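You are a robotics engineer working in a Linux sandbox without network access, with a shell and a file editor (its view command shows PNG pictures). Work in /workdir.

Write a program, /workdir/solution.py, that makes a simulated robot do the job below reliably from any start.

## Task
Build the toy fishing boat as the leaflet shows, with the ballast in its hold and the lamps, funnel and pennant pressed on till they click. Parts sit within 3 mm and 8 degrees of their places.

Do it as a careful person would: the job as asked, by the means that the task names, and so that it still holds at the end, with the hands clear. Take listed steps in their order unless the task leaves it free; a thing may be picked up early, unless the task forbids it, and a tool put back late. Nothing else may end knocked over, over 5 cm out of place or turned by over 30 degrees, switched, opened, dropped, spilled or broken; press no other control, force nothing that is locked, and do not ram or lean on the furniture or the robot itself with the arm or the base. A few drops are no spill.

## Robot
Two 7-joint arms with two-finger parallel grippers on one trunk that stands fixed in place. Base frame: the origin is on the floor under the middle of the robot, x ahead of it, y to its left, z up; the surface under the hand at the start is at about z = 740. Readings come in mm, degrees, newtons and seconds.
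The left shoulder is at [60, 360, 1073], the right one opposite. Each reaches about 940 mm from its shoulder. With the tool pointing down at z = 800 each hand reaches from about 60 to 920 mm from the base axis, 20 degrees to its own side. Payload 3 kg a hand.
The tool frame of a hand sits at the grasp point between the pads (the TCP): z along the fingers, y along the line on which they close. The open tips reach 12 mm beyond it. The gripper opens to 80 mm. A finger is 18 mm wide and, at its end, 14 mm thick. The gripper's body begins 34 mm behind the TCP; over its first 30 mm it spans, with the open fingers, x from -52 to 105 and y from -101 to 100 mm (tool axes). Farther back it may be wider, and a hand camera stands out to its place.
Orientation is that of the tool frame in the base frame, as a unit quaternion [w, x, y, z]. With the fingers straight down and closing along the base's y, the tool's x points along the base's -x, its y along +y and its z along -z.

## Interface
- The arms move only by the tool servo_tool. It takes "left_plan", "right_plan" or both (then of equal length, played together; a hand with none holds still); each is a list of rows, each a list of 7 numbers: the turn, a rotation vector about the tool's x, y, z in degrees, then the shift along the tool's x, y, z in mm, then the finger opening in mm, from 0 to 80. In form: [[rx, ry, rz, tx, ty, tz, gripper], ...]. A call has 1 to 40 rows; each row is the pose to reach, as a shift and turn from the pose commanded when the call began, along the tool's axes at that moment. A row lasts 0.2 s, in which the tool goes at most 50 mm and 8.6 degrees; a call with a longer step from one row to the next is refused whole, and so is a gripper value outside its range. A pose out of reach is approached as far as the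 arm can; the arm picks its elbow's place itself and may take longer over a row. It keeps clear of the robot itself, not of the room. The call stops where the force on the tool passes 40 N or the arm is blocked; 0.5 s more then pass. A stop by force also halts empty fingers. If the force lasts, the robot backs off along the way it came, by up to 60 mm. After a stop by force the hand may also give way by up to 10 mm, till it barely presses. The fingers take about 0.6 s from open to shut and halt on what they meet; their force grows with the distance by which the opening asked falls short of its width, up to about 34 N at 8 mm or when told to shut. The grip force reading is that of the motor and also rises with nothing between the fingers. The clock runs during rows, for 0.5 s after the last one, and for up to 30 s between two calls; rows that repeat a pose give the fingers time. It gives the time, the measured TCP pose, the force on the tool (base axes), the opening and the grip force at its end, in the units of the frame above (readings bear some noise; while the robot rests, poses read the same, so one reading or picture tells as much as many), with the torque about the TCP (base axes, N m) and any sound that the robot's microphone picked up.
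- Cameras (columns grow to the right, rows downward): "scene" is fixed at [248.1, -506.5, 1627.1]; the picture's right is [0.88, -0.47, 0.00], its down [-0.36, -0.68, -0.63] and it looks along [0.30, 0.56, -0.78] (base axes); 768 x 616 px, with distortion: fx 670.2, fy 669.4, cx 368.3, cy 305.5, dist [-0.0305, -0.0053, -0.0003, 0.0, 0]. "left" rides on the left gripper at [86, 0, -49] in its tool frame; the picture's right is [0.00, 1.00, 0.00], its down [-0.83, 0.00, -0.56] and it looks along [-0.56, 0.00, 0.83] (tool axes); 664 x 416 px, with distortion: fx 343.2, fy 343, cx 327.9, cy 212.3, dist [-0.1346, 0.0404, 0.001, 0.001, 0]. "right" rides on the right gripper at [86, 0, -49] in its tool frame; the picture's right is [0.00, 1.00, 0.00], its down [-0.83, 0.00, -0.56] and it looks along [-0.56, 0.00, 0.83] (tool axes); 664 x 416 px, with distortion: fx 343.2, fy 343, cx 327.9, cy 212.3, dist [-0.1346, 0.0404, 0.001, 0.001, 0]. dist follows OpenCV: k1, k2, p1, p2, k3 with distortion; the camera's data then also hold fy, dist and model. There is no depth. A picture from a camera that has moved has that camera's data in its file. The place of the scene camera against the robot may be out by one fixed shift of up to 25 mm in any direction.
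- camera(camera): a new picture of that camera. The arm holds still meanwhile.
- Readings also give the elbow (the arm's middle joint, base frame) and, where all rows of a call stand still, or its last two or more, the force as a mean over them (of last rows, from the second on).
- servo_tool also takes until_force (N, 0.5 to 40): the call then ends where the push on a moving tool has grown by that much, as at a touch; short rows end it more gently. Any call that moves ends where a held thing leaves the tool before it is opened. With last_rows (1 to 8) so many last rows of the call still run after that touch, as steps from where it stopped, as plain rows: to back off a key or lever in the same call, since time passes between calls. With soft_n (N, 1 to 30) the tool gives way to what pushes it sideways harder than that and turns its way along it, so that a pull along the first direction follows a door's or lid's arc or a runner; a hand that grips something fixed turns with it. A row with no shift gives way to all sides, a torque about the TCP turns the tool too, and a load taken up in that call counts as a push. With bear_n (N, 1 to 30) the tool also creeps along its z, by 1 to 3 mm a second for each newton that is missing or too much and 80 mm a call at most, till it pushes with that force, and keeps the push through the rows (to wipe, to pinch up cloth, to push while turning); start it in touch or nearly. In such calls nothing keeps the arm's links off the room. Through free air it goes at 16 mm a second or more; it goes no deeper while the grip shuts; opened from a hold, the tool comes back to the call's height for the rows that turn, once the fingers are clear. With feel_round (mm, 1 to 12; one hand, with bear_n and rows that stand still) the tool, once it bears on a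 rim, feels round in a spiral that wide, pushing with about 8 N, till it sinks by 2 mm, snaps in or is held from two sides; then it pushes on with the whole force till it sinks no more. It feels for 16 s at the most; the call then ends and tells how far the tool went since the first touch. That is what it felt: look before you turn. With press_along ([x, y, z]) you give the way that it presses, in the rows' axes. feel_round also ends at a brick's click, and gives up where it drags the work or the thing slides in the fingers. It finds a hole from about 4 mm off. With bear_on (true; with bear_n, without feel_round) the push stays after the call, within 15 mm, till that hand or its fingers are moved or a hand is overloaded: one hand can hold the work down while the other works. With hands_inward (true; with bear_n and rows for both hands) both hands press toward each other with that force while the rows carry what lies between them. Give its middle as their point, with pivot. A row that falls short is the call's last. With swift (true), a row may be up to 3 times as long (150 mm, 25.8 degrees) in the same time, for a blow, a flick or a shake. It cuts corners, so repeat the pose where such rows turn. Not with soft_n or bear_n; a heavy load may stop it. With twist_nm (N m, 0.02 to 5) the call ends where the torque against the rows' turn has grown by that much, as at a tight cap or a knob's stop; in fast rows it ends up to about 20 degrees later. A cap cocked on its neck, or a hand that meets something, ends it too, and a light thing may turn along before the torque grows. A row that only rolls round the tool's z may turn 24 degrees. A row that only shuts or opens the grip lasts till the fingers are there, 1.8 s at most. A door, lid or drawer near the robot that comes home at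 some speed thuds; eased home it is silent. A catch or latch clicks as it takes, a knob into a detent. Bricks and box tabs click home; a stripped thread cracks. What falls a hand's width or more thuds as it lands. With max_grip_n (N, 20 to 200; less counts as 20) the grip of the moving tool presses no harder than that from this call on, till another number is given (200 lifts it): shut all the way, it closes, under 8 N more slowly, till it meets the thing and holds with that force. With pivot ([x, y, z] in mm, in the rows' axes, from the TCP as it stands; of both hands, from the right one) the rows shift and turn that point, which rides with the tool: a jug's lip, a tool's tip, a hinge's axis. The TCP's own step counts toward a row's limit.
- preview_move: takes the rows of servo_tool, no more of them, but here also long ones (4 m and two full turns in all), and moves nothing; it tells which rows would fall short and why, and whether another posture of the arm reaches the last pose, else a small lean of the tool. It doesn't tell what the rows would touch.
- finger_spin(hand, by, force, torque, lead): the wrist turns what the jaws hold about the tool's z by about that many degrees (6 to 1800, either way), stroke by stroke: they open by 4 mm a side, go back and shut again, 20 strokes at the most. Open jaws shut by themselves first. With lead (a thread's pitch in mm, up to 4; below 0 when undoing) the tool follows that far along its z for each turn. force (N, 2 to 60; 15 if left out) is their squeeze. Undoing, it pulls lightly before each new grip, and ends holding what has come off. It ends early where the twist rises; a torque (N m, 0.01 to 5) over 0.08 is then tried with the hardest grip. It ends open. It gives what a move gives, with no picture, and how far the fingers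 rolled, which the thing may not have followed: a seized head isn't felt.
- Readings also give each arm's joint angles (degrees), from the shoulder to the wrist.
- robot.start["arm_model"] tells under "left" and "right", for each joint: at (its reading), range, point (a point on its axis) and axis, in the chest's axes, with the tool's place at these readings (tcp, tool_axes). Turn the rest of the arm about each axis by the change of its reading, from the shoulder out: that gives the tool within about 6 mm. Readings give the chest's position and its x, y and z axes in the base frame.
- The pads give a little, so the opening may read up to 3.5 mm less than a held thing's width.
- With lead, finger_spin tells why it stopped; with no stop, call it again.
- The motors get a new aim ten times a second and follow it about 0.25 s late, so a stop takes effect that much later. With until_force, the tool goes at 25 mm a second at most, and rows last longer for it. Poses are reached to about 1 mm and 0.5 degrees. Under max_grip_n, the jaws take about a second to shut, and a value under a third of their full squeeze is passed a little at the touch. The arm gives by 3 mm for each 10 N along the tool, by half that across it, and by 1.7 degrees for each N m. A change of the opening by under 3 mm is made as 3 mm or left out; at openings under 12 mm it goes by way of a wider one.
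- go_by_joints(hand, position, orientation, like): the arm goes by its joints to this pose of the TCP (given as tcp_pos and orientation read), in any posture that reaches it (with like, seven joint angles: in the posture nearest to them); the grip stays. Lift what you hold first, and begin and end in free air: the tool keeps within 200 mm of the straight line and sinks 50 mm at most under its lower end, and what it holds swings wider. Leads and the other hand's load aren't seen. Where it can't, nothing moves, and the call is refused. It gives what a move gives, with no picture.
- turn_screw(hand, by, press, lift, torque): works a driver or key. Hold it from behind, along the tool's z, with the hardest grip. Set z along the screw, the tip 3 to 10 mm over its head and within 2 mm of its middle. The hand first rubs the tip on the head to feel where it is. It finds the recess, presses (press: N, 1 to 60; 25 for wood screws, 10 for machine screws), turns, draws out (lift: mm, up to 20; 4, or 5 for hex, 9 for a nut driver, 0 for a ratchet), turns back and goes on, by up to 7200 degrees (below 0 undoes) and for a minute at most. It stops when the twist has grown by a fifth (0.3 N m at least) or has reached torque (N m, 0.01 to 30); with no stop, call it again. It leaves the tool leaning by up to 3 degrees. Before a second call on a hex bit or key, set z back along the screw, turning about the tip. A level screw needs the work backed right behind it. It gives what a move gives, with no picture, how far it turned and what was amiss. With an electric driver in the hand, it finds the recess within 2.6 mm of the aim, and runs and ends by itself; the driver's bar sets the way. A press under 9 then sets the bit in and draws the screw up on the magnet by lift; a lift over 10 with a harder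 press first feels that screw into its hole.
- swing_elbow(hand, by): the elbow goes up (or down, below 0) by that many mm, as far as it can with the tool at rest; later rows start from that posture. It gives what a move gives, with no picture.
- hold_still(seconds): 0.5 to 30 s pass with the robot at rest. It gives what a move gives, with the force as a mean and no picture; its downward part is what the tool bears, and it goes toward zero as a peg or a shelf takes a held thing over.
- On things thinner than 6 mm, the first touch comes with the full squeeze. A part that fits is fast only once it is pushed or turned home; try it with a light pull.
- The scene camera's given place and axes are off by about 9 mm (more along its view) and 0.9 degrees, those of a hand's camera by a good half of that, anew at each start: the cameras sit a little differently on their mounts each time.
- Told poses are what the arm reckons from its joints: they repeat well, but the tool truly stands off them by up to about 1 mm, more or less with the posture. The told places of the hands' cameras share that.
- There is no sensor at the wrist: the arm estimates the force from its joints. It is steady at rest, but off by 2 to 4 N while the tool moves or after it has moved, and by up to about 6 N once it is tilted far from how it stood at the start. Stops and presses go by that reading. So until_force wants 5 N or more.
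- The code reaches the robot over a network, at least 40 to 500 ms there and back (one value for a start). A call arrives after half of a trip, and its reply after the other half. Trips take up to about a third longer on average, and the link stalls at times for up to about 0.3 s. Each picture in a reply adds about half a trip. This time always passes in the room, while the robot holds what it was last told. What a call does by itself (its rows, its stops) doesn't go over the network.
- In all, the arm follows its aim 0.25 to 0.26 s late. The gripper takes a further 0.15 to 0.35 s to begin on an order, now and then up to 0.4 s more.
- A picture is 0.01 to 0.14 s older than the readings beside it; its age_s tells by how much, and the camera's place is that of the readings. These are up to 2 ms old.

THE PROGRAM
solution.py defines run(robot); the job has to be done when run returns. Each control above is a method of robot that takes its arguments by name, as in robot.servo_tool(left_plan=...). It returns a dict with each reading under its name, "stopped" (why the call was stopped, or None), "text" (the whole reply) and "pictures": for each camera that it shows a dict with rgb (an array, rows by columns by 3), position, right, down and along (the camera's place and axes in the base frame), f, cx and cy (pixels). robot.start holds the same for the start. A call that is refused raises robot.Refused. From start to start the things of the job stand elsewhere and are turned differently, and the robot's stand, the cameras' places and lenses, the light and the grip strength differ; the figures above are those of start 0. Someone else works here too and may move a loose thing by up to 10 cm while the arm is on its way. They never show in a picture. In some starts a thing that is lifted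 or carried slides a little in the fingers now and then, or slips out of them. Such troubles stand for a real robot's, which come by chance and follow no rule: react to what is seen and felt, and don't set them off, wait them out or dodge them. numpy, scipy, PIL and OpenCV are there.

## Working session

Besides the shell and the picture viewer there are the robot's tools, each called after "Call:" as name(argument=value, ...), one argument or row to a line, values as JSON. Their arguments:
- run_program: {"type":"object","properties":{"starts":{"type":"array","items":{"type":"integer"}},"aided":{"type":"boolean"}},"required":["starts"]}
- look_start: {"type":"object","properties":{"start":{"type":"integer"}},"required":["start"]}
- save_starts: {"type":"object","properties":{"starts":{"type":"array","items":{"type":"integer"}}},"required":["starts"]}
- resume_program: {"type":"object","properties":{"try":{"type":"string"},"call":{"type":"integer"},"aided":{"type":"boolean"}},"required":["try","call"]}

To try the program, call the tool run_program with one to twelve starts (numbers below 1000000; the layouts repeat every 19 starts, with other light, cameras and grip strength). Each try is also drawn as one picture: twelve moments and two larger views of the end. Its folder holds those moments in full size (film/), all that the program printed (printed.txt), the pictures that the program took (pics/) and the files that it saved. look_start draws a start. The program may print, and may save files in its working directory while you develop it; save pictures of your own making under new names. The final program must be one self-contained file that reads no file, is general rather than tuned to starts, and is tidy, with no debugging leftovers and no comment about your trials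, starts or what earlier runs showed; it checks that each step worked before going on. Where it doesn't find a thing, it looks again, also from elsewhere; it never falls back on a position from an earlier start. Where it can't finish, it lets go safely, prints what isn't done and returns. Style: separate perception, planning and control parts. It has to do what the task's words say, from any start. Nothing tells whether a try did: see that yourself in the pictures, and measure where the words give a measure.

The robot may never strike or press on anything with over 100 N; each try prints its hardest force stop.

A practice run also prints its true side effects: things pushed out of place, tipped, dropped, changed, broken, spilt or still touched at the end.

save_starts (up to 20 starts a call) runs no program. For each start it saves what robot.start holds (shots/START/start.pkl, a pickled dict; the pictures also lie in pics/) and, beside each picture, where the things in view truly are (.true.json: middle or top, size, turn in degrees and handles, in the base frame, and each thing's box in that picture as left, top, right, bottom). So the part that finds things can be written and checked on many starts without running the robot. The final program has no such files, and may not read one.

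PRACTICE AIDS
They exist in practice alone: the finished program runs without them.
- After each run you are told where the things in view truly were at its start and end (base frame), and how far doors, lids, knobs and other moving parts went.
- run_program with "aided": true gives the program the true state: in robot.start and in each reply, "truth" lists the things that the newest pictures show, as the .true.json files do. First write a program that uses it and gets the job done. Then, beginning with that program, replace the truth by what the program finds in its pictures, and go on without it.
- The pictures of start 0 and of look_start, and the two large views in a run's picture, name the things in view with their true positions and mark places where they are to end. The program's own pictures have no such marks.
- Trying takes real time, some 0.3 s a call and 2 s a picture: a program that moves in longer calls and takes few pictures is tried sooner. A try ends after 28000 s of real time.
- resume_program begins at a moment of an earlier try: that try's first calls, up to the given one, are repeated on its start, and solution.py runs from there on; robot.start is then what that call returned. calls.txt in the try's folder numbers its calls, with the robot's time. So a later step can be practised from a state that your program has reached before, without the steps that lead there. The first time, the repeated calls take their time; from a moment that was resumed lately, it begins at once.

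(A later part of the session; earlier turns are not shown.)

```bash
cd /workdir && cat src/4_planning.py
```

```text
# ======================================================================================
# Planning
# ======================================================================================

SIDES = {'left': 1, 'right': -1}
LOOK_HEIGHTS = (105.0, 35.0)    # how far from a part the hand stops to look at it
GAPS = (14.0, 8.0, 3.6)         # how much wider than a part the fingers open, if there is room
PECKS = np.r_[np.zeros((2, 3)), circle(1.0, 0, corners=4), circle(1.8, 0, corners=6, phase=0.5)]


class Kinematics:
    """One arm's joints, from the robot's model of it."""

    def __init__(self, model, chest):
        self.at, self.limits = np.array(model['at']), np.array(model['range']).T
        self.points, self.axes = apply(chest, model['point']), unit(np.array(model['axis']) @ chest[:3, :3].T)
        self.tool = chest @ pose(model['tcp'], np.array(model['tool_axes']).T)
        self.natural = np.array([0.0, 10, 0, 115, 0, 60, -45])

    def forward(self, joints):
        """For each row of joint angles: the tool's pose, and each joint's point and axis."""
        frames, points, axes = np.tile(np.eye(4), (len(joints), 1, 1)), [], []
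        for point, axis, angles in zip(self.points, self.axes, np.radians(joints - self.at).T[..., None, None]):
            points.append(frames[:, :3, :3] @ point + frames[:, :3, 3]), axes.append(frames[:, :3, :3] @ axis)
            screw = np.zeros((4, 4))
            screw[:3, :3] = [[0, -axis[2], axis[1]], [axis[2], 0, -axis[0]], [-axis[1], axis[0], 0]]
            screw[:3, 3] = -screw[:3, :3] @ point
            frames = frames @ (np.eye(4) + np.sin(angles) * screw + (1 - np.cos(angles)) * (screw @ screw))
        return frames @ self.tool, np.stack(points, 1), np.stack(axes, 1)

    def step(self, joints, goals, eagerness):
        """Joint angles nearer to the goals, and how far off they were."""
        tools, points, axes = self.forward(joints)
        error = np.c_[(goals[:, :3, 3] - tools[:, :3, 3]) / 5, turn_of(goals[:, :3, :3] @ tools[:, :3, :3].swapaxes(1, 2))]
        levers = np.concatenate([np.radians(np.cross(axes, tools[:, None, :3, 3] - points)) / 5, axes], 2)
        eager = levers * eagerness[:, None]
        change = (eager @ np.linalg.solve(levers.swapaxes(1, 2) @ eager + 0.002 * np.eye(6), error[..., None]))[..., 0]
        return joints + change / np.maximum(1, abs(change[:, :6]).max(1, keepdims=True) / 25), norm(error, axis=1)

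    def strain(self, joints):
        """A cost for being near the joints' limits, the stretched arm and the straight wrist; inf beyond them."""
        low, high = np.maximum(self.limits[0] + 5, [-999, -999, -999, 16, -999, 14, -999]), self.limits[1] - 5
        room = np.minimum(joints - low, high - joints)
        return np.where(room.min(1) > 0, (np.maximum(1 - room / [20, 15, 20, 25, 30, 15, 25], 0) ** 2).sum(1) * 4, np.inf)

    def solve(self, goals):
        """Natural postures for the tool's poses, and their strain."""
        joints = np.tile(self.natural, (len(goals), 1))
        for _ in range(20):
            joints, error = self.step(joints, goals, np.array([1, 1, 0.5, 1, 1, 1, 20]))
            joints[:, 3:] = np.clip(joints[:, 3:], [8, -170, 5, -999], [178, 170, 180, 999])
        joints[:, 6] = self.natural[6] + wrap(joints[:, 6] - self.natural[6])
        return joints, np.where(error < 0.5, self.strain(joints), np.inf)

    def follow(self, path, joints):
        """The postures that the arm goes through on a path, and the greatest strain on it."""
        postures, joints, worst = [], np.array([joints], float), 0
        for tool in path:
            for _ in range(3):
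                joints, error = self.step(joints, tool[None], np.array([1, 1, 1, 1, 1, 1, 2]))
            postures.append(joints[0])
            worst = max(worst, error[0])
        postures = np.array(postures)
        return postures, self.strain(postures[len(path) // 4:]).max() if worst < 1 else np.inf

    def balls(self, joints):
        """Balls that cover forearm and wrist, as rows of middle and radius."""
        tools, points, axes = self.forward(joints)
        elbow, wrist, flange = points[:, 3], points[:, 5], tools[:, :3, 3] - 207 * tools[:, :3, 2]
        middles = [(elbow + share * (wrist - elbow), 62) for share in np.linspace(0, 1, 9)]
        middles += [(wrist + 30 * side * axes[:, 5], 58) for side in (-1, 1)] + [((wrist + flange) / 2, 52)]
        middles += [(tools[:, :3, 3] - back * tools[:, :3, 2], 50) for back in (125, 165, 207, 260)]
        return np.vstack([np.c_[middle, np.full(len(middle), radius)] for middle, radius in middles])


def hand_boxes(shut, opened):
    """The hand's half at y > 0, its fingers swept between two openings: ranges of x, y and z, and room to keep."""
    a, b = shut / 2, opened / 2
    return np.array([(-9, 9, a, b + 14, 7, 12, 0.6), (-9, 9, a, b + 14, -8, 7, 0.8), (-9, 9, a + 2, b + 20, -18, -8, 1.2),
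                     (-10, 10, a + 8, b + 26, -34, -18, 1.5), (-19, 19, -1, 101, -62, -34, 2.5),
                     (-22, 22, -1, 101, -105, -62, 3), (-32, 32, -1, 92, -147, -105, 5), (-52, -19, -1, 17, -80, -45, 3),
                     (20, 82, -1, 6, -95, -66, 4), (73, 96, -1, 15, -80, -48.5, 3), (96, 106, -1, 15, -74, -59, 4)])


class Surroundings:
    """Tells how much room there is between the robot and a cloud of obstacles over the table."""
    PLENTY = 25.0

    def __init__(self, obstacles, caution=1.0):
        self.points, self.extra, self.caution = obstacles[:, :3], obstacles[:, 3] * caution, caution
        self.tree = cKDTree(self.points)

    def for_hand(self, tool, shut, opened):
        """The room of each of the hand's boxes."""
        boxes = hand_boxes(shut, opened)
        middles, halves = (boxes[:, 1:6:2] + boxes[:, 0:6:2]) / 2, (boxes[:, 1:6:2] - boxes[:, 0:6:2]) / 2
        near = np.array(self.tree.query_ball_point(apply(tool, (0, 0, -70)), 150, return_sorted=False), int)
        local = (self.points[near] - tool[:3, 3]) @ tool[:3, :3]
        local[:, 1] = abs(local[:, 1])
        close = (local[:, 2] < 12 + self.PLENTY) & (local[:, 0] > -85) & ((local[:, 1] < 50) | (abs(local[:, 0]) < 60))
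        gaps = norm(np.maximum(abs(local[close, None] - middles) - halves, 0), axis=2) - self.extra[near[close], None]
        up = np.array([tool[2, 0], -abs(tool[2, 1]), tool[2, 2]])
        heights = tool[2, 3] + middles @ up - halves @ abs(up) - TABLE_Z
        return np.minimum((gaps - boxes[:, 6]).min(0, initial=self.PLENTY), heights - boxes[:, 6])

    def for_balls(self, balls):
        distances, nearest = self.tree.query(balls[:, :3], distance_upper_bound=balls[:, 3].max() + 2 * self.PLENTY)
        gaps = np.minimum(distances - np.r_[self.extra, 0][nearest], balls[:, 2] - TABLE_Z) - balls[:, 3]
        return gaps.min(initial=self.PLENTY)


@dataclass(eq=False)
class Move:
    """One pick and put."""
    side: str
    part: Part
    grip: Grip
    span: float                 # the part's width between the fingers before they turn it
    hold: np.ndarray            # the part's pose in the tool's frame
    start: np.ndarray           # the part's poses before and after
    cost: float
    goal: np.ndarray = None
    final: bool = False
    gripped: np.ndarray = None  # the hold as it was when the fingers shut

    @property
    def pick(self):
        return self.start @ inv(self.hold)

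    @property
    def put(self):
        return self.goal @ inv(self.hold)

    def over(self, height, offset=(0, 0, 0)):
        """The tool's pose with the part so far from its goal along its own z."""
        return self.goal @ pose(height * UP + offset) @ inv(self.hold)

    @property
    def load(self):
        return apply(self.hold, self.part.shape.cloud[::7])

    @property
    def approach(self):
        """Poses that the hand passes near the pick, or near the put once that is chosen: the nearest first."""
        if self.goal is None:
            return [backed(self.pick, distance) for distance in (0, 12, 35, 70, LOOK_HEIGHTS[0])]
        heights = np.linspace(0, 50 + self.part.lead * self.final, 5)
        return [backed(self.put, distance) for distance in (0, 20, 50)] + [raised(self.put, h) for h in heights[1:]]


def backed(tool, distance):
    return tool @ pose((0, 0, -distance))


def upright(placed):
    return bool(placed[2, 2] > 0.85)


def differs(part, a, b):
    """Whether two poses of a part are so far apart that a plan for one won't do for the other."""
    shift = norm(apply(a, part.shape.middle) - apply(b, part.shape.middle))
    return shift > 8 or norm(turn_of(a @ inv(b))) > 10


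def centred(hold, grip):
    """The hold once the fingers have pushed the part to their middle."""
    return pose((0, -apply(hold, grip.point)[1], 0)) @ hold


def looking_at(point, yaw, tilt, distance):
    """The tool's pose from which its camera sees a point straight ahead."""
    return pose(point, aim(yaw, tilt)) @ pose(-apply(CAMERA_MOUNT, (0, 0, distance)))


def closing_lines(grip, placed, fine):
    """The lines on which the fingers may shut at a grip, both ways round, if they are level enough."""
    axis = placed[:3, :3] @ (grip.across or grip.around)
    if grip.across:
        lines = [axis, -axis]
    else:
        first = placed[:3, 0] if abs(axis[2]) > 0.99 else unit(np.cross(axis, UP))
        lines = [turn(angle * axis) @ first for angle in np.arange(0, 360, 7.5 if fine else 15)]
    return [line for line in lines if abs(line[2]) < 0.65]


def picks(part, placed, tilts, skews=(0,), rises=(0,), fine=False):
    """The ways to take a part where it rests. Fingers that come askew turn it a little as they shut."""
    bottom = max(apply(placed, part.shape.corners)[:, 2].min(), TABLE_Z)
    for rank, grip in enumerate(part.grips):
        point, lines = apply(placed, grip.point), closing_lines(grip, placed, fine)
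        floors = [(UP, point[2] - bottom)] + [(placed[:3, 2], grip.point[2] - grip.floor)] * upright(placed)
        all_round = not grip.across and abs(placed[2, :3] @ grip.around) > 0.9
        for line, tilt, skew, rise in product(lines, tilts, (0,) if all_round else skews, rises):
            up = unit(UP - line * line[2])
            axes = np.array([np.cross(up, line), line, -up]).T @ rot('y', tilt)
            tips = (9, (grip.width + GAPS[1]) / 2 + 14, 12)
            lift = rise + max(0, *((1.5 + abs(normal @ axes) @ tips - room) / (normal @ up) for normal, room in floors))
            skew /= 2 if grip.across else 1
            if lift * abs(up @ axes[:, 2]) < 10 and lift * abs(up @ axes[:, 0]) < 7.2:
                start = pose(point, rot('z', skew)) @ pose(-point) @ placed
                hold = inv(pose(point + lift * up, axes)) @ placed
                span = (grip.width + 18 * np.sin(np.radians(abs(skew)))) / np.cos(np.radians(skew))
                cost = 0.3 * rank + 5 * abs(line[2]) + abs(skew) / 8 + rise / 3
                yield from ((Move(side, part, grip, span, hold, start, cost), tilt) for side in SIDES)


def split(tool):
    """A tool pose as place, lean from straight down (a rotation vector) and yaw."""
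    lean = unit(np.cross(-UP, tool[:3, 2])) * angle_between(-UP, tool[:3, 2])
    return np.r_[tool[:3, 3], lean, heading((turn(-lean) @ tool[:3, :3] @ DOWN)[:, 0])]


def through(stations, step=30.0):
    """Tool poses along straight legs between stations, which are given as split() gives them."""
    path = []
    for a, b in zip(stations, stations[1:]):
        rows = int(np.ceil(max(norm((b - a)[:3]) / step, (norm((b - a)[3:6]) + abs(b[6] - a[6])) / 7)))
        path += [pose(v[:3], turn(v[3:6]) @ aim(v[6])) for v in np.linspace(a, b, rows + 1)[1:]]
    return path


def ways(first, last, shoulder, low):
    """Lists of stations between two, the lowest first. Low ways keep near the table till they have to climb."""
    def station(place, height, turned):
        return np.r_[place[:2], height, turned[3:]]

    top, distance = max(first[2], last[2]), norm((first - last)[:2])
    for rise, stop in product((0, 25), (80, 130, 190)) if low and last[2] > first[2] + 25 else ():
        foot = last + (first - last) * min(stop / max(distance, 1), 1)
        yield [first, station(first, first[2] + rise, first), station(foot, first[2] + rise, last),
               station(foot, top + rise, last), station(last, top + rise, last), last]
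    for rise, pull in ((0, 0), (20, 0), (40, 0), (70, 0), (35, 70), (110, 0), (80, 130), (150, 70), (200, 150)):
        tops = [station(end[:2] + pull * unit(shoulder[:2] - end[:2]), top + rise, end) for end in (first, last)]
        yield [first] + tops + [last]


class Planner:
    """Chooses how to move a part, and the hand's way through the air."""

    def __init__(self, kinematics, scene):
        self.kinematics, self.scene = kinematics, scene

    @staticmethod
    def parking(side):
        return pose((370, 420 * SIDES[side], 1100), aim(0))

    @staticmethod
    def twisted(joints):
        return abs(joints[2]) > 50 or abs(joints[4]) > 110 or joints[5] < 5

    @staticmethod
    def overlooks(side):
        """Tool poses from which the camera sees this side's half of the table."""
        places = {'left': ((430, 350), (690, 350), (670, 130), (430, 110)),
                  'right': ((430, -280), (690, -280), (660, -60), (430, -20))}
        return [pose((x, y, 1070), aim(0, 15)) for x, y in places[side]]

    def hull_views(self, side):
        return [looking_at(self.scene.hull[:3, 3], yaw * SIDES[side], tilt, 250)
                for yaw, tilt in ((45, -10), (-90, 0), (-170, 30))]

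    def views_around(self, side, point):
        """A few reachable tool poses from which the camera sees the table around a point."""
        tools = np.array([looking_at(np.r_[point[:2], TABLE_Z], yaw, tilt, 330)
                          for tilt, yaw in product((25, 5, -15), (0, -60, 60, -120, 120))])
        room, (joints, strains) = self.surroundings(side), self.kinematics[side].solve(tools)
        return [tool for tool, strain in zip(tools, strains) if strain < 5 and room.for_hand(tool, 0, 80).min() > 15][:3]

    def surroundings(self, side, without=None, caution=1.0):
        other = self.parking('left' if side == 'right' else 'right')
        hand = list(product(range(-50, 110, 30), range(-100, 101, 25), range(-300, 20, 30)))
        hand = np.c_[apply(other, hand), np.full(len(hand), 15)]
        return Surroundings(np.r_[self.scene.obstacles(without), hand], caution)

    def next_move(self, part):
        """The move that fits the part, or else the first of those that make that possible."""
        for caution in (1.0, 0.3):
            rooms = {side: self.surroundings(side, part.shape, caution) for side in SIDES}
            move = self.first_move(part, self.scene.loose[part], rooms)
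            if move:
                return move
        return None

    def first_move(self, part, placed, rooms, may_shift=True):
        """Fits an upright part and stands up a lying one; shifts it first where that is much the easier way."""
        best = self.completed(self.fittings(part, placed, rooms) if upright(placed) else self.erections(part, placed, rooms), rooms)
        if may_shift and (best is None or best.cost > (10 if upright(placed) else 18)):
            shift = self.completed(self.shifts(part, placed, rooms), rooms)
            if shift and (best is None or shift.cost < best.cost):
                return shift
        return best

    def completed(self, moves, rooms):
        """The first of the moves from which the rest can be done, with the cost of that rest."""
        for move in islice(moves, 6):
            if move.final:
                return move
            after = self.first_move(move.part, move.part.settled(move.goal), rooms, False)
            if after:
                return replace(move, cost=move.cost + after.cost + 2)
        return None

    def fittings(self, part, placed, rooms):
        yaws = np.arange(0, 360, 360 / (part.turns or 24))
        goals = [(self.scene.seat(part) @ pose(axes=rot('z', yaw)), 0) for yaw in yaws]
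        moves = [replace(move, final=True, cost=move.cost + abs(tilt) / 9)
                 for move, tilt in picks(part, placed, (0, 12, -12, 24, -24), rises=(0, 3))]
        return self.cheapest(moves, lambda move: goals, rooms)

    def erections(self, part, placed, rooms):
        """Moves that stand a lying part up: the fingers turn it, and it drops the last few degrees."""
        spots = self.spots(part, placed)

        def goals(move):
            erect = np.degrees(np.arctan2(move.hold[0, 2], -move.hold[2, 2]))
            tilts = [(erect - np.sign(erect) * short, short ** 2 / 90) for short in range(0, 21, 4)]
            return [(raised(on_table(part, aim(yaw, tilt) @ move.hold[:3, :3], spot), 1.5), cost + detour)
                    for (tilt, cost), (spot, detour), yaw in product(tilts, spots, range(0, 360, 30)) if -34 < tilt < 53]

        moves = [move for move, _ in picks(part, placed, (-33, -29, -24, 40, 46, 51)) if abs(move.hold[1, 2]) < 0.2]
        return self.cheapest(moves, goals, rooms)

    def shifts(self, part, placed, rooms):
        """Moves that lay a part, as it rests, where it is easier to reach. The mast stands only in its block."""
        goals = self.layings(part, placed)
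        if rooms['left'].caution < 1:
            ways = picks(part, placed, range(-32, 50, 8), range(-30, 31, 6), (0, 3, 6), fine=True)
        else:
            ways = picks(part, placed, (0, 15, -15, 30, -30, 42), (0, -12, 12, -24, 24))
        moves = [replace(move, cost=move.cost + abs(tilt) / 12) for move, tilt in ways]
        return self.cheapest([] if part.name == 'mast' and upright(placed) else moves, lambda move: goals, rooms)

    def layings(self, part, placed):
        """Poses on the table in which the part has about the same side up as now, each with a cost."""
        axes = part.settled(placed)[:3, :3]
        return [(on_table(part, rot('z', yaw) @ axes, spot), detour)
                for (spot, detour), yaw in product(self.spots(part, placed), range(0, 360, 45))]

    def way_out(self, move, tool):
        """A move that puts a held part back on the table."""
        rooms = {move.side: self.surroundings(move.side, caution=0.3)}
        moves = [replace(move, goal=goal, cost=cost, final=False) for goal, cost in self.layings(move.part, tool @ move.hold)]
        return next(self.cheapest(moves, None, rooms), None)

    def spots(self, part, placed):
        """A few free places on the table that are in easy reach, each with a cost."""
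        grid = np.array(list(product(range(380, 640, 35), self.scene.hull[1, 3] + np.arange(-420, 421, 35))))
        room = cKDTree(self.scene.obstacles(part.shape)[::3, :2]).query(grid)[0] - norm(part.shape.corners[:, :2], axis=1).max()
        ways = norm(grid - placed[:2, 3], axis=1) + norm(grid - self.scene.seat(part)[:2, 3], axis=1)
        costs = ways / 400 + np.maximum(130 - room, 0) / 30 + np.maximum(430 - grid[:, 0], 0) / 60
        costs, chosen = np.where(room > 35, costs, np.inf), []
        while len(chosen) < 4 and costs.min() < np.inf:
            chosen.append((grid[costs.argmin()], costs.min()))
            costs[norm(grid - chosen[-1][0], axis=1) < 110] = np.inf
        return [(spot, cost - chosen[0][1]) for spot, cost in chosen]

    def cheapest(self, moves, goals, rooms):
        """Whole moves that the arms can make, the cheapest first; picks are given their goals as they come up."""
        queue, order, expanded = [], count(), set()

        def enter(batch):
            for side, kinematics in self.kinematics.items():
                own = [move for move in batch if move.side == side]
                if own:
                    joints, strains = kinematics.solve(np.array([move.approach[i] for move in own for i in (0, -1)]))
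                    for move, postures, strain in zip(own, joints.reshape(-1, 2, 7), strains.reshape(-1, 2) @ (0.7, 0.3)):
                        across = max(-SIDES[side] * move.approach[0][1, 3] - 120, 0) / 80
                        heappush(queue, (move.cost + strain + across, next(order), move, postures))

        enter(moves)
        while queue and queue[0][0] < np.inf:
            cost, _, move, postures = heappop(queue)
            spins = move.part.turns == 0 and upright(move.start)
            kind = (move.side, move.grip, tuple((move.hold[:3, 2] if spins else move.hold.ravel()).round(1)))
            if move.goal is None and kind in expanded:
                continue
            if postures is not None:
                heappush(queue, (cost + self.tightness(move, postures, rooms[move.side]), next(order), move, None))
            elif move.goal is None:
                expanded.add(kind)
                enter([replace(move, goal=goal, cost=cost + extra) for goal, extra in goals(move)])
            else:
                yield replace(move, cost=cost)

    def tightness(self, move, postures, room):
        """A cost for little room at the move's pick or put and on the way there; inf if there is none."""
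        width, passed = move.grip.width, move.approach
        sunk = move.goal is not None and move.final and move.part.seat[2] < -10
        opened = move.span + (GAPS[2] if sunk or room.caution < 1 else GAPS[1])
        least = np.r_[room.for_hand(passed[0], width, opened), room.for_balls(self.kinematics[move.side].balls(postures))]
        least[-1] -= 8 * room.caution
        for tool in passed[1:]:
            if least.min() > 0:
                least[:-1] = np.minimum(least[:-1], room.for_hand(tool, width, opened))
        if least.min() > 0 and move.goal is None:
            own = Surroundings(np.c_[apply(move.start, move.part.shape.cloud), np.zeros(len(move.part.shape.cloud))])
            least = least * min(own.for_hand(tool, width + 3, opened).min() > 0 for tool in passed[:3])
        if least.min() <= 0:
            return np.inf
        return 3 * max(1 - least[1:4].min() / 4, 0) ** 2 + 4 * max(1 - least[4:].min() / 10, 0) ** 2

    def opening(self, move, tool, width):
        """How wide the fingers may open around the part, with the tool at this pose."""
        room = self.surroundings(move.side, move.part.shape, 0.3)
        gap = next((gap for gap in GAPS if min(room.for_hand(backed(tool, distance), width, width + gap)[1:4].min()
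                                               for distance in (0, 15, 35)) > gap / 10), GAPS[-1])
        return min(80.0, width + gap)

    def route(self, side, start, joints, goal, opening, load=None, doubtful=False):
        """A path through the air, as low as leaves room; load is the points of a held part in the tool's frame.

        With doubtful, a path will do on which the arm's model comes near a limit.
        """
        kinematics, room, found = self.kinematics[side], self.surroundings(side), []

        def room_at(tool):
            least = room.for_hand(tool, 0, opening).min()
            return least if load is None else min(least, room.for_balls(np.c_[apply(tool, load), np.zeros(len(load))]))

        wanted = min(18 if load is None else 11, room_at(start) - 1, room_at(goal) - 1)
        first, last = split(start), split(goal)
        short_way = wrap(last[6] - first[6])
        for winding in (short_way, short_way - 360 * np.sign(short_way)):
            last[6] = first[6] + winding
            for stations in ways(first, last, kinematics.points[0], low=load is not None):
                path = through(stations) or [goal]
                postures, strain = kinematics.follow(path, joints)
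                if not kinematics.limits[0, 6] < postures[-1, 6] < kinematics.limits[1, 6]:
                    break
                least = min([room.for_balls(kinematics.balls(postures))] + [room_at(tool) for tool in path])
                if least >= wanted and strain < np.inf:
                    return path
                if least > min(wanted, 3) and (strain < np.inf or doubtful):
                    found.append((strain < np.inf, min(least, wanted), path))
        return max(found, key=lambda option: option[:2])[2] if found else None
```

```bash
cd /workdir && cat src/3_perception.py
```

```text
# ======================================================================================
# Perception
# ======================================================================================

HULL, STAND, BLOCK, LEAFLET, PAGE = hull_shape(), stand_shape(), block_shape(), leaflet_shape(), page_shape()
COLOUR_RANGES = np.array(list(PALETTE.values()), np.float32)
NEIGHBOURS = np.array([(x, y, 0) for x, y in product((0, -1, 1), repeat=2)], float)
SURE = 0.5      # the least merit of a sighting that is believed
CAMERA_MOUNT = pose((85.9, 0, -48.8), rot('y', -34.22) @ rot('z', 90))


def finger_shape(opening):
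    """Both fingers in the tool's frame."""
    fingers = Shape(50.0)
    for side in (-1, 1):
        def section(inner, outer, z):
            return rectangle(18, outer - inner, z, (0, side * (opening + inner + outer) / 2))
        fingers.add([section(1.4, 21, -9), section(1.4, 15, 12)], 'black', edges=False)
        fingers.add([section(14, 42, -40), section(1.4, 21, -9)], 'white', edges=False)
    return fingers


@dataclass(eq=False)
class Camera:
    """What is learnt about a hand camera: how far it sits off its told place, and its colour cast."""
    error: np.ndarray = field(default_factory=lambda: np.zeros(6))
    cast: np.ndarray = None


class View:
    """A hand camera's picture, with the means to look up points of the room in it."""

    def __init__(self, picture, camera, opening):
        u, _, vt = np.linalg.svd(np.array([picture['right'], picture['down'], picture['along']]).T)
        self.camera, self.told = camera, pose(picture['position'], u @ vt)
        self.tool = self.told @ inv(CAMERA_MOUNT)
        self.rgb = np.asarray(picture['rgb'], np.uint8)
        self.size = np.array(self.rgb.shape[1::-1])
        self.focus = np.array([picture['f'], picture.get('fy', picture['f'])])
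        self.centre = np.array([picture['cx'], picture['cy']])
        self.lens = picture.get('dist', (0, 0, 0, 0, 0))
        self.fingers = moved_solids(self.tool, finger_shape(opening).solids)
        self.light = cv2.GaussianBlur(255 * (self.rgb.astype(np.float32) / 255) ** 2.2, (0, 0), 0.6)
        self.tones = self._against_table()

    def _against_table(self):
        """Each pixel's hue, saturation and brightness, measured against the table around it."""
        red, green, blue = np.log(cv2.GaussianBlur(self.rgb.astype(np.float32), (0, 0), 0.8) + 16).transpose(2, 0, 1)
        tones = np.dstack([red - green, blue - green, (red + green + blue) / 3])
        coarse = cv2.resize(tones, None, fx=0.125, fy=0.125, interpolation=cv2.INTER_AREA)
        clear_rows = int(0.72 * len(coarse))
        if self.camera.cast is None:
            casts = coarse[:clear_rows, :, :2].reshape(-1, 2)
            self.camera.cast = casts[cKDTree(casts).query_ball_point(casts, 0.015, return_length=True).argmax()]
        grey = norm(coarse[..., :2] - self.camera.cast, axis=2) < 0.03
        grey[clear_rows:] = False
        usual = np.r_[self.camera.cast, np.median(coarse[grey, 2] if grey.any() else coarse[..., 2])]
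        grey = (grey & (abs(coarse[..., 2] - usual[2]) < 0.3)).astype(np.float32)[..., None]
        local = cv2.GaussianBlur((coarse - usual) * grey, (0, 0), 7) / (cv2.GaussianBlur(grey, (0, 0), 7)[..., None] + 0.05)
        tones -= cv2.resize((local + usual).astype(np.float32), tuple(self.size))
        return np.dstack([np.degrees(np.arctan2(tones[..., 1], tones[..., 0])), np.hypot(tones[..., 0], tones[..., 1]),
                          tones[..., 2]]).astype(np.float16)

    def match(self, pixels, colours):
        """How well the pixels fit the colours (indices into the palette), from 0 to 1."""
        column, row = np.moveaxis(np.clip(np.rint(pixels), 0, self.size - 1).astype(int), -1, 0)
        hue, saturation, brightness = np.moveaxis(self.tones[row, column].astype(np.float32), -1, 0)
        (hue_low, hue_high), (low, high), (dark, bright) = np.moveaxis(COLOUR_RANGES[colours], (-2, -1), (0, 1))
        hue_margin = np.where(hue_high - hue_low < 360, (hue_high - hue_low) / 2 - abs(wrap(hue - (hue_low + hue_high) / 2)), 99)
        margins = (hue_margin / 10, (saturation - low) / (0.6 * abs(low)), (high - saturation) / (0.6 * high),
                   (brightness - dark) / 0.2, (bright - brightness) / 0.2)
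        return np.clip(0.5 + np.min(margins, 0), 0, 1)

    @property
    def frame(self):
        return self.told @ twist(self.camera.error)

    @property
    def eye(self):
        return self.frame[:3, 3]

    def project(self, local):
        """The pixels of points in the camera's frame, and which of them are in the picture."""
        depth = np.maximum(local[..., 2], 1)
        x, y = local[..., 0] / depth, local[..., 1] / depth
        r2 = np.minimum(x * x + y * y, 4)
        k1, k2, p1, p2, k3 = self.lens
        scale = 1 + r2 * (k1 + r2 * (k2 + r2 * k3))
        bent = np.stack([x * scale + 2 * p1 * x * y + p2 * (r2 + 2 * x * x),
                         y * scale + p1 * (r2 + 2 * y * y) + 2 * p2 * x * y], -1)
        pixels = bent * self.focus + self.centre
        return pixels, (depth > 20) & (r2 < 2.3) & (pixels > 4).all(-1) & (pixels < self.size - 5).all(-1)

    def pixels(self, points, blockers=None):
        """The pixels of points in the room, and which of them show."""
        pixels, shown = self.project(apply(inv(self.frame), points))
        if blockers is not None:
            shown[shown] = ~hidden(self.fingers + blockers, self.eye, points[shown], -1.0)
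        return pixels, shown

    def nearest_edges(self, pixels, normals, reach, wooden):
        """How far along each normal the likeliest edge lies, in pixels, and how distinct it is."""
        steps = np.arange(-reach - 1, reach + 1.01, 0.5)
        lines = pixels[:, None] + normals[:, None] * steps[:, None]
        beside = (normals[:, ::-1] * [1, -1])[:, None]
        profile = sum(cv2.remap(self.light, (lines + k * beside).astype(np.float32), None, cv2.INTER_CUBIC,
                                borderMode=cv2.BORDER_REPLICATE) for k in (-1, 0, 1)) / 3
        red, blue = profile[wooden, :, :1], profile[wooden, :, 2:]
        profile[wooden] = np.maximum(red - blue, 0.15 * red)
        slope = norm(profile[:, 2:] - profile[:, :-2], axis=2)
        contrast = slope / (2.2 * ((abs(profile[:, 1:-1]).max(2) + 3) / 255) ** 0.545)
        distinct = np.where(contrast > 5, contrast / (contrast + 15), 0)[:, 1:-1]
        peaks = (slope[:, 1:-1] >= slope[:, :-2]) & (slope[:, 1:-1] > slope[:, 2:])
        merit = peaks * distinct * np.exp(-(steps[2:-2] / reach) ** 2)
        rows, best = np.arange(len(pixels)), merit.argmax(1)
        a, b, c = (slope[rows, best + k] for k in range(3))
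        fraction = np.clip(0.5 * (a - c) / np.minimum(a - 2 * b + c, -1e-6), -0.5, 0.5)
        return steps[best + 2] + fraction / 2, (peaks * distinct)[rows, best]


def edge_evidence(view, frame, shape, placed, blockers, reach):
    """For the shape's edges that show: points, pixels per mm of shift, pixels to go, weights."""
    edges, _ = shape.visible_edges(apply(inv(placed), frame[:3, 3]))
    points = apply(placed, edges[:, :3])
    local = apply(inv(frame), points)
    pixels, shown = view.project(local)
    shown[shown] = ~hidden(view.fingers + blockers, frame[:3, 3], points[shown], -1.0)
    if not shown.any():
        return np.zeros((0, 3)), np.zeros((0, 3)), np.zeros(0), np.zeros(0)
    edges, points, local, pixels = edges[shown], points[shown], local[shown], pixels[shown]
    slopes = np.stack([(view.project(local + 0.01 * axis)[0] - pixels) / 0.01 for axis in frame[:3, :3]], -1)
    along = np.einsum('nij,nj->ni', slopes, edges[:, 3:6] @ placed[:3, :3].T)
    normals = unit(along)[:, ::-1] * [1, -1]
    offsets, weights = view.nearest_edges(pixels, normals, reach, edges[:, 13] > 0)
    seen_length = np.minimum(norm(along, axis=1) / 2, 1)
    return points, np.einsum('ni,nij->nj', normals, slopes), offsets, weights * seen_length


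def leverage(points, slopes, frame):
    """How a shift and turn in the frame's axes moves the points across their edges."""
    return np.c_[slopes @ frame[:3, :3], np.radians(np.cross(points - frame[:3, 3], slopes) @ frame[:3, :3])]


def fit(shape, start, views, spread, blockers, pivot=None, reaches=(5, 3, 2, 1.5), calibrate=False):
    """Moves the shape till its edges lie on those of the pictures.

    spread tells how far it may shift and turn in the pivot's axes. With calibrate, the cameras' errors are
    fitted too. Gives the pose and the share of its edges that were found.
    """
    if not views:
        return start, 0.0
    pivot = pose(start[:3, 3]) if pivot is None else pivot
    cameras = list(dict.fromkeys(view.camera for view in views)) if calibrate else []
    spreads = np.array([spread] + [(5, 5, 5, 0.6, 0.6, 0.6)] * len(cameras)
                       + [(0.3, 0.3, 0.3, 0.04, 0.04, 0.04) if len(views) > 2 else (0.05,) * 3 + (0.01,) * 3] * len(views))
    state = np.array([np.zeros(6)] + [camera.error for camera in cameras] + [np.zeros(6)] * len(views))
    stiffness, first_view, found = 1 / spreads.ravel() ** 2, 1 + len(cameras), 0.0
    for reach in reaches:
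        placed = pivot @ twist(state[0]) @ inv(pivot) @ start
        rows, gaps, weights, allowed = [], [], [], []
        for i, view in enumerate(views):
            frame = view.frame @ twist(state[first_view + i])
            points, slopes, gap, weight = edge_evidence(view, frame, shape, placed, blockers, reach)
            row = np.zeros((len(points),) + state.shape)
            row[:, 0] = leverage(points, slopes, pose(state[0, :3] @ pivot[:3, :3].T) @ pivot)
            row[:, first_view + i] = -leverage(points, slopes, frame)
            if calibrate:
                row[:, 1 + cameras.index(view.camera)] = row[:, first_view + i]
            rows.append(row.reshape(len(points), state.size)), gaps.append(gap), weights.append(weight)
            allowed.append(np.maximum(0.8, 0.4 * norm(slopes, axis=1)))
        rows, gaps, weights, allowed = map(np.concatenate, (rows, gaps, weights, allowed))
        if len(gaps) < 8:
            return placed, 0.0
        step = np.zeros(state.size)
        for softness in (0.6, 0.4, 0.3, 0.25, 0.25):
            trust = weights / (1 + ((gaps - rows @ step) / (softness * reach)) ** 2) ** 2
            step = np.linalg.solve(rows.T @ (rows * trust[:, None]) + np.diag(stiffness),
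                                   rows.T @ (trust * gaps) - stiffness * state.ravel())
        state += step.reshape(state.shape)
        for camera, error in zip(cameras, state[1:]):
            camera.error = error.copy()
        found = np.mean((abs(gaps - rows @ step) < allowed) & (weights > 0))
    return pivot @ twist(state[0]) @ inv(pivot) @ start, found


def spread_out(start, middle, shifts, yaws):
    """The pose turned by every yaw about an upright through its own point, and moved by every shift."""
    middle = apply(start, middle)
    poses = np.array([[pose(middle, rot('z', yaw)) @ pose(-middle) @ start] * len(shifts) for yaw in yaws])
    poses[..., :3, 3] += shifts
    return poses


def colour_gain(shape, poses, views, most=160):
    """For each pose, how much of the shape's image has the right colours, less what has not."""
    skin = shape.skin[::1 + len(shape.skin) // most]
    colours = skin[:, 6].astype(int)
    axes = np.swapaxes(poses[..., :3, :3], -1, -2)
    points, normals = skin[:, :3] @ axes + poses[..., None, :3, 3], skin[:, 3:6] @ axes
    gain = 0
    for view in views:
        pixels, shown = view.pixels(points)
        facing = np.maximum((unit(view.eye - points) * normals).sum(-1), 0)
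        gain = gain + shown * facing * (view.match(pixels, colours) - 0.35)
    return gain @ np.bincount(colours)[colours] ** -0.5


def climb(shape, start, middle, views, reach, swing):
    """The pose near the start where the colours fit best, sought in ever smaller shifts and yaws."""
    for scale in (1, 1, 0.5, 0.5, 0.25, 0.12):
        near = spread_out(start, middle, NEIGHBOURS * reach * scale, np.unique([0, -swing * scale, swing * scale]))
        start = near.reshape(-1, 4, 4)[colour_gain(shape, near, views).argmax()]
    return start


def likeness(shape, placed, views, blockers, colour=None):
    """How well the shape's image has its colours, and its surroundings lack this colour, from 0 to 1."""
    inside, outside = [np.zeros((0, 2))], [np.zeros(0)]
    for view in views:
        eye = apply(inv(placed), view.eye)
        skin, facing = shape.visible_skin(eye)
        pixels, shown = view.pixels(apply(placed, skin[:, :3]), blockers)
        lit = 0.4 + 0.6 * np.maximum(skin[:, 3:6] @ placed[2, :3], 0)
        inside.append(np.c_[view.match(pixels, skin[:, 6].astype(int)), facing * lit][shown])
        if colour and shape is not HULL:
            edges, bounding = shape.visible_edges(eye)
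            rim = edges[bounding]
            side = unit(np.cross(rim[:, 3:6], eye - rim[:, :3]))
            beside = rim[:, :3] + 3.5 * side * np.sign((side * (rim[:, 6:9] + rim[:, 9:12])).sum(1))[:, None]
            beside = beside[~hidden(shape.solids, eye, 2 * beside - eye)]
            pixels, shown = view.pixels(apply(placed, beside), blockers)
            outside.append(view.match(pixels[shown], COLOURS.index(colour)))
    inside, outside = np.concatenate(inside), np.concatenate(outside)
    return inside[:, 0] @ inside[:, 1] / (inside[:, 1].sum() + 2) * (1 - outside.sum() / (len(outside) + 2))


def views_of(point, views, blockers, most=3):
    """The nearest views that show a point."""
    seeing = [view for view in views if view.pixels(np.array([point]), blockers)[1][0]]
    return sorted(seeing, key=lambda view: norm(view.eye - point))[:most]


def colour_map(colour, views, area, floor, height, cell, blockers):
    """A level grid of points over the area, and how well each has the colour where no known thing is seen."""
    x, y = np.meshgrid(np.arange(*area[0], cell), np.arange(*area[1], cell), indexing='ij')
    points = np.stack([x, y, np.full(x.shape, height)], -1)
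    looked = [view.pixels(points) for view in views]
    matches = np.array([view.match(pixels, COLOURS.index(colour)) * shown for view, (pixels, shown) in zip(views, looked)])
    likely, result = matches.max(0) > 0.3, np.zeros(x.shape, np.float32)
    rays = [(points[likely] - view.eye) * (view.eye[2] - floor - 2) / (view.eye[2] - height) for view in views]
    shown = np.array([view.pixels(view.eye + ray, blockers)[1] for view, ray in zip(views, rays)])
    result[likely] = (matches[:, likely] * shown).sum(0) / (shown.sum(0) + 0.3)
    return points, result


def likely_spots(points, patch, size, most=6):
    """The places where a colour map has a patch of this size, each with how much it stands out."""
    cells = size / norm(points[1, 0] - points[0, 0])
    inner, outer = (cv2.GaussianBlur(patch, (0, 0), k * cells, borderType=cv2.BORDER_REPLICATE) for k in (0.3, 0.9))
    merit, spots = inner - outer, []
    while len(spots) < most and merit.max() > 0.03:
        spots.append((points.reshape(-1, 3)[merit.argmax()], merit.max()))
        merit[norm(points - spots[-1][0], axis=2) < size] = 0
    return spots


@dataclass
class Sighting:
    pose: np.ndarray
    edges: float = 0.0      # the share of its edges that were found
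    colours: float = 0.0    # how well its colours fit

    @property
    def merit(self):
        return np.sqrt(self.edges * self.colours)


def best_of(sightings):
    return max(sightings, key=lambda sighting: sighting.merit)


def settle(shape, guess, views, blockers, colour=None, reach=5.0, lean=0.2):
    """Fits a thing that rests on a level surface, from up to reach pixels off, and judges the result."""
    placed, found = fit(shape, guess, views, (reach, reach, 1, lean, lean, 15), blockers,
                        pose(apply(guess, shape.middle)), np.geomspace(reach, 1.5, 2 + int(np.sqrt(reach) + 0.5)))
    return Sighting(placed, found, likeness(shape, placed, views, blockers, colour))


def search(shape, colour, rests, turns, views, area, blockers):
    """The best sighting of a shape in an area. Each rest is a pose that it may have there, but for place and yaw."""
    patch, guesses, best = shape.skin[shape.skin[:, 6] == COLOURS.index(colour)], [], Sighting(np.eye(4))
    for rest in rests:
        middle = np.average(patch[:, :3], 0, np.maximum(patch[:, 3:6] @ rest[2, :3], 0.05))
        size = np.sqrt(np.prod(np.ptp(apply(rest, patch[:, :3]), axis=0)[:2]))
        alike = turns if rest[2, 2] > 0.9 else 1
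        yaws = np.arange(0, 360 / alike, 15) if alike else np.zeros(1)
        floor, height = apply(rest, shape.corners)[:, 2].min(), apply(rest, middle)[2]
        for spot, merit in likely_spots(*colour_map(colour, views, area, floor, height, max(3, size / 12), blockers), size):
            near = views_of(spot, views, blockers)
            if near:
                poses = spread_out(pose(spot - apply(rest, middle)) @ rest, middle, NEIGHBOURS * 0.2 * size, yaws)
                gains = colour_gain(shape, poses, near) / (len(near) + 0.5)
                guesses.append((merit * gains.max(), poses.reshape(-1, 4, 4)[gains.argmax()], middle, size, alike, near))
    for _, start, middle, size, alike, near in sorted(guesses, key=lambda guess: -guess[0])[:3 + len(rests)]:
        start = climb(shape, start, middle, near, 0.12 * size, 8 * bool(alike))
        found = [settle(shape, start, near, blockers, colour, 4 + size / 10)]
        if alike in (1, 2):
            other_way = spread_out(found[0].pose, shape.middle, NEIGHBOURS[:1], [180 / alike])[0, 0]
            found.append(settle(shape, other_way, near, blockers, colour, 4 + size / 10))
        best = best_of([best] + found)
        if best.merit > 0.76:
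            break
    return best


def unlevel(part, level, views, blockers):
    """The best sighting of a part that leans, from a level guess at its pose."""
    middle, found = apply(level, part.shape.middle), []
    near = views_of(middle, views, blockers, 4)
    for lean in np.r_[np.zeros((1, 3)), circle(18, 0, corners=6)]:
        placed = pose(middle + 0.2 * norm(lean) * UP, turn(lean)) @ pose(-middle) @ level
        for _ in range(2):
            placed, edges = fit(part.shape, placed, near, (6, 6, 6, 15, 15, 15), blockers,
                                pose(apply(placed, part.shape.middle)), (10, 6, 4, 2.5, 1.5))
        found.append(Sighting(placed, 0.92 * edges, likeness(part.shape, placed, near, blockers, part.colour)))
    return best_of(found)


def find_leaflet(views):
    shifts = [(x, y, 0) for x, y in product(range(660, 1040, 20), range(-400, 450, 40))]
    poses = spread_out(pose(TABLE_Z * UP), np.zeros(3), shifts, range(-20, 21, 5))
    gains = colour_gain(PAGE, poses, views)
    starts = [climb(PAGE, poses[i, gains[i].argmax()], np.zeros(3), views, 12, 2) for i in np.argsort(-gains.max(1))[:3]]
    return settle(PAGE, best_of(settle(PAGE, start, views, [], reach=16) for start in starts).pose, views, [], reach=12)


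def find_clutter(views, blockers):
    """Points that fill the space over whatever is neither table nor a known thing."""
    x, y = np.meshgrid(np.arange(480, 1200, 8.0), np.arange(-900, 900, 8.0), indexing='ij')
    ground = np.stack([x, y, np.full(x.shape, TABLE_Z)], -1)
    seen, bare = np.zeros(x.shape), np.zeros(x.shape)
    for view in views:
        pixels, shown = view.pixels(ground, blockers)
        seen, bare = seen + shown, np.maximum(bare, shown * view.match(pixels, COLOURS.index('table')))
    taken = cv2.morphologyEx(np.uint8((seen > 0) & (bare < 0.3)), cv2.MORPH_OPEN, np.ones((6, 6)))
    rim = ground[(taken > cv2.erode(taken, np.ones((3, 3))))]
    return (rim[:, None] + np.arange(0, 260, 16)[:, None] * UP).reshape(-1, 3)


def find_in_hand(part, hold, view):
    """The part's pose in the tool's frame, sought from where it was gripped and from where it may have slid."""
    def attempt(slide, swing, looseness):
        spread = np.array([1.0, 0.5, 0.5, 0.5, 1.5, 1.0]) * [looseness, 1, looseness, 1, 2 * looseness, 1]
        start = pose(-slide * UP) @ view.tool @ pose(axes=rot('y', swing)) @ hold
        placed, found = fit(part.shape, start, [view], spread, [], view.tool, (10, 6, 4, 2.5, 1.5))
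        return Sighting(inv(view.tool) @ placed, found, likeness(part.shape, placed, [view], []))

    best = attempt(0, 0, 1)
    if best.merit < 0.72:
        slid = best_of(attempt(slide, swing, 3) for slide, swing in product((0, 3, 6, 9), (0, -8, 8)))
        best = slid if slid.merit > best.merit and slid.edges > best.edges + 0.05 else best
    return best


def around(point, reach):
    return (point[0] - reach, point[0] + reach), (point[1] - reach, point[1] + reach)


class Scene:
    """What is known of the things in the room."""
    AREA = ((270, 1020), (-640, 700))

    def __init__(self):
        self.fixed = {}     # the hull, the leaflet and the mast's block: their poses by their shapes
        self.loose = {}     # the poses of loose parts
        self.fitted = {}    # the poses of fitted parts, on the hull
        self.clutter = np.zeros((0, 3))

    @property
    def hull(self):
        return self.fixed[HULL]

    def things(self, without=None):
        things = list(self.fixed.items()) + ([(STAND, self.hull)] if HULL in self.fixed else [])
        things += [(part.shape, placed) for part, placed in self.loose.items()]
        things += [(part.shape, self.hull @ placed) for part, placed in self.fitted.items()]
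        return [(shape, placed) for shape, placed in things if shape is not without]

    def blockers(self, without=None):
        return [solid for shape, placed in self.things(without) for solid in moved_solids(placed, shape.solids)]

    def obstacles(self, without=None):
        """Points on everything that stands about, each with the room to be added to it."""
        clouds = [(apply(placed, shape.cloud), 10 * (shape is LEAFLET)) for shape, placed in self.things(without)]
        return np.vstack([np.c_[cloud, np.full(len(cloud), room)] for cloud, room in clouds + [(self.clutter, 8)]])

    def seat(self, part):
        if part.on_mast:
            return self.hull @ self.fitted[self.mast] @ pose(part.seat)
        return self.hull @ pose(part.seat)

    @property
    def mast(self):
        return next(part for part in self.fitted if part.name == 'mast')

    def find_hull(self, views):
        hull = search(HULL, 'wood', [pose((TABLE_Z + DECK_HEIGHT) * UP)], 1, views, self.AREA, [])
        leaflet = find_leaflet(views)
        self.fixed.update({shape: found.pose for shape, found in ((HULL, hull), (LEAFLET, leaflet)) if found.merit > 0.3})
        return HULL in self.fixed

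    def calibrate(self, views):
        """Learns how the cameras sit on their mounts from many views of the hull."""
        self.fixed[HULL], found = fit(HULL, self.hull, views, (8, 8, 0.7, 0.1, 0.1, 3), [],
                                      reaches=(16, 10, 6, 4, 3, 2, 1.5, 1.5), calibrate=True)
        return found > 0.5

    def take_stock(self, parts, views):
        """Finds the parts, the larger ones first so that they aren't taken for smaller ones."""
        self.find_block(views, self.AREA)
        for part in sorted(parts, key=lambda part: -len(part.shape.skin) * part.shape.spacing ** 2):
            self.find(part, views, self.AREA)
        self.clutter = find_clutter(views, self.blockers())

    def find_block(self, views, area):
        block = search(BLOCK, 'wood', [pose(TABLE_Z * UP)], 4, views, area, self.blockers(BLOCK))
        if block.merit > SURE:
            self.fixed[BLOCK] = block.pose

    def find(self, part, views, area, least=SURE):
        """Searches an area of the table for a loose part, and notes its pose if it is there."""
        rests = [raised(rest, TABLE_Z) for rest in part.rests]
        if part.name == 'mast':
            self.find_block(views, area)
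            rests[0] = raised(rests[0], BLOCK_FLOOR)
        found = search(part.shape, part.colour, rests, part.turns, views, area, self.blockers(part.shape))
        if found.merit > max(least, SURE):
            self.loose[part] = found.pose
        return found.merit > max(least, SURE)

    def find_fallen(self, part, views, area):
        """Searches an area for a part that may lie on the stand or the boat, too, and may lean."""
        blockers, found = self.blockers(part.shape), []
        tops = {TABLE_Z, self.hull[2, 3] - 45, self.hull[2, 3]}
        tops |= {self.hull[2, 3] + apply(placed, other.shape.corners)[:, 2].max()
                 for other, placed in self.fitted.items() if other.name in ('deck house', 'roof')}
        for top in tops:
            level = search(part.shape, part.colour, [raised(rest, top) for rest in part.rests], part.turns, views, area, blockers)
            if level.merit > 0.1:
                found += [level, unlevel(part, level.pose, views, blockers)]
        best = best_of(found + [Sighting(np.eye(4))])
        if best.merit > SURE:
            self.loose[part] = best.pose
        return best.merit > SURE

    def recognise(self, part, views):
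        """Refines a loose part's pose, or finds it anew nearby; tells whether the newest view shows it."""
        blockers, known = self.blockers(part.shape), self.loose[part]
        found = settle(part.shape, known, views, blockers, part.colour, 8, 2 if part.name == 'mast' else 0.3)
        newest = settle(part.shape, found.pose, views[-1:], blockers, part.colour, 2)
        if newest.merit < 0.7 and newest.edges < 0.75 or len(views) == 1 and part.sides:
            if self.find(part, views[-1:], around(apply(known, part.shape.middle), 130), newest.merit + 0.05):
                del views[:-1]
                return True
        self.loose[part] = found.pose
        return newest.merit > SURE or newest.edges > 0.65

    def refresh(self, view, besides):
        """Follows up the other loose parts if they aren't where this view should show them."""
        for part, placed in list(self.loose.items()):
            middle, blockers = apply(placed, part.shape.middle), self.blockers(part.shape)
            if part is not besides and view.pixels(apply(placed, part.shape.corners), blockers)[1].mean() > 0.7:
                if likeness(part.shape, placed, [view], blockers) < 0.25:
                    self.find(part, [view], around(middle, 150), 0.62)

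    def track_boat(self, views):
        """Refines the hull's pose by its own edges and those of the parts on it; tells whether the views show it."""
        boat, others = Shape().join(HULL, np.eye(4)), []
        for part, placed in self.fitted.items():
            if part.name in ('net drum', 'mast') or part.on_mast:
                others += moved_solids(self.hull @ placed, part.shape.solids)
            else:
                boat.join(part.shape, placed)
        level = pose(np.r_[self.hull[:2, 3], TABLE_Z + DECK_HEIGHT], rot('z', heading(self.hull[:3, 0])))
        for shift, reaches in ((1, (6, 4, 2.5, 1.5)), (6, (24, 16, 10, 6, 4, 2.5, 1.5))):
            hull, found = fit(boat, level, views, (shift, shift, 0.2, 0.03, 0.03, 0.3 * shift), others, reaches=reaches)
            if found > 0.4:
                self.fixed[HULL] = hull
                return True
        return False

    def track_mast(self, views):
        """Refines how the mast leans in its hole; tells whether the views show it."""
        mast, rig = self.mast, Shape().join(self.mast.shape, np.eye(4))
        riders = [part for part in self.fitted if part.on_mast]
        for part in riders:
            rig.join(part.shape, pose(part.seat))
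        solids = [solid for part, placed in self.fitted.items() if part is not mast and not part.on_mast
                  for solid in moved_solids(self.hull @ placed, part.shape.solids)]
        placed, found = fit(rig, self.hull @ pose(mast.seat), views, (0.3, 0.3, 0.1, 2, 2, 0.01),
                            solids + moved_solids(self.hull, HULL.solids), reaches=(16, 10, 6, 4, 2.5, 1.5))
        if found > 0.4:
            self.fitted[mast] = inv(self.hull) @ placed
            self.fitted.update({part: self.fitted[mast] @ pose(part.seat) for part in riders})
        return found > 0.4

    def confirm(self, part, goal, views):
        """Notes a part as fitted if the views show it on its seat, turned about as the goal is."""
        seen, edges = fit(part.shape, goal, views, (2, 2, 1, 2, 2, 4), self.blockers(part.shape), reaches=(8, 5, 3, 2, 1.5))
        off = twist_of(inv(goal) @ seen)
        if edges > 0.5 and norm(off[:3]) < 3.5 and norm(off[3:5]) < 8:
            self.note_fitted(part, goal @ pose(axes=rot('z', off[5])))
        return part in self.fitted

    def note_fitted(self, part, goal):
        self.fitted[part] = inv(self.hull) @ (goal if part.turns else self.seat(part))
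        self.loose.pop(part, None)
```

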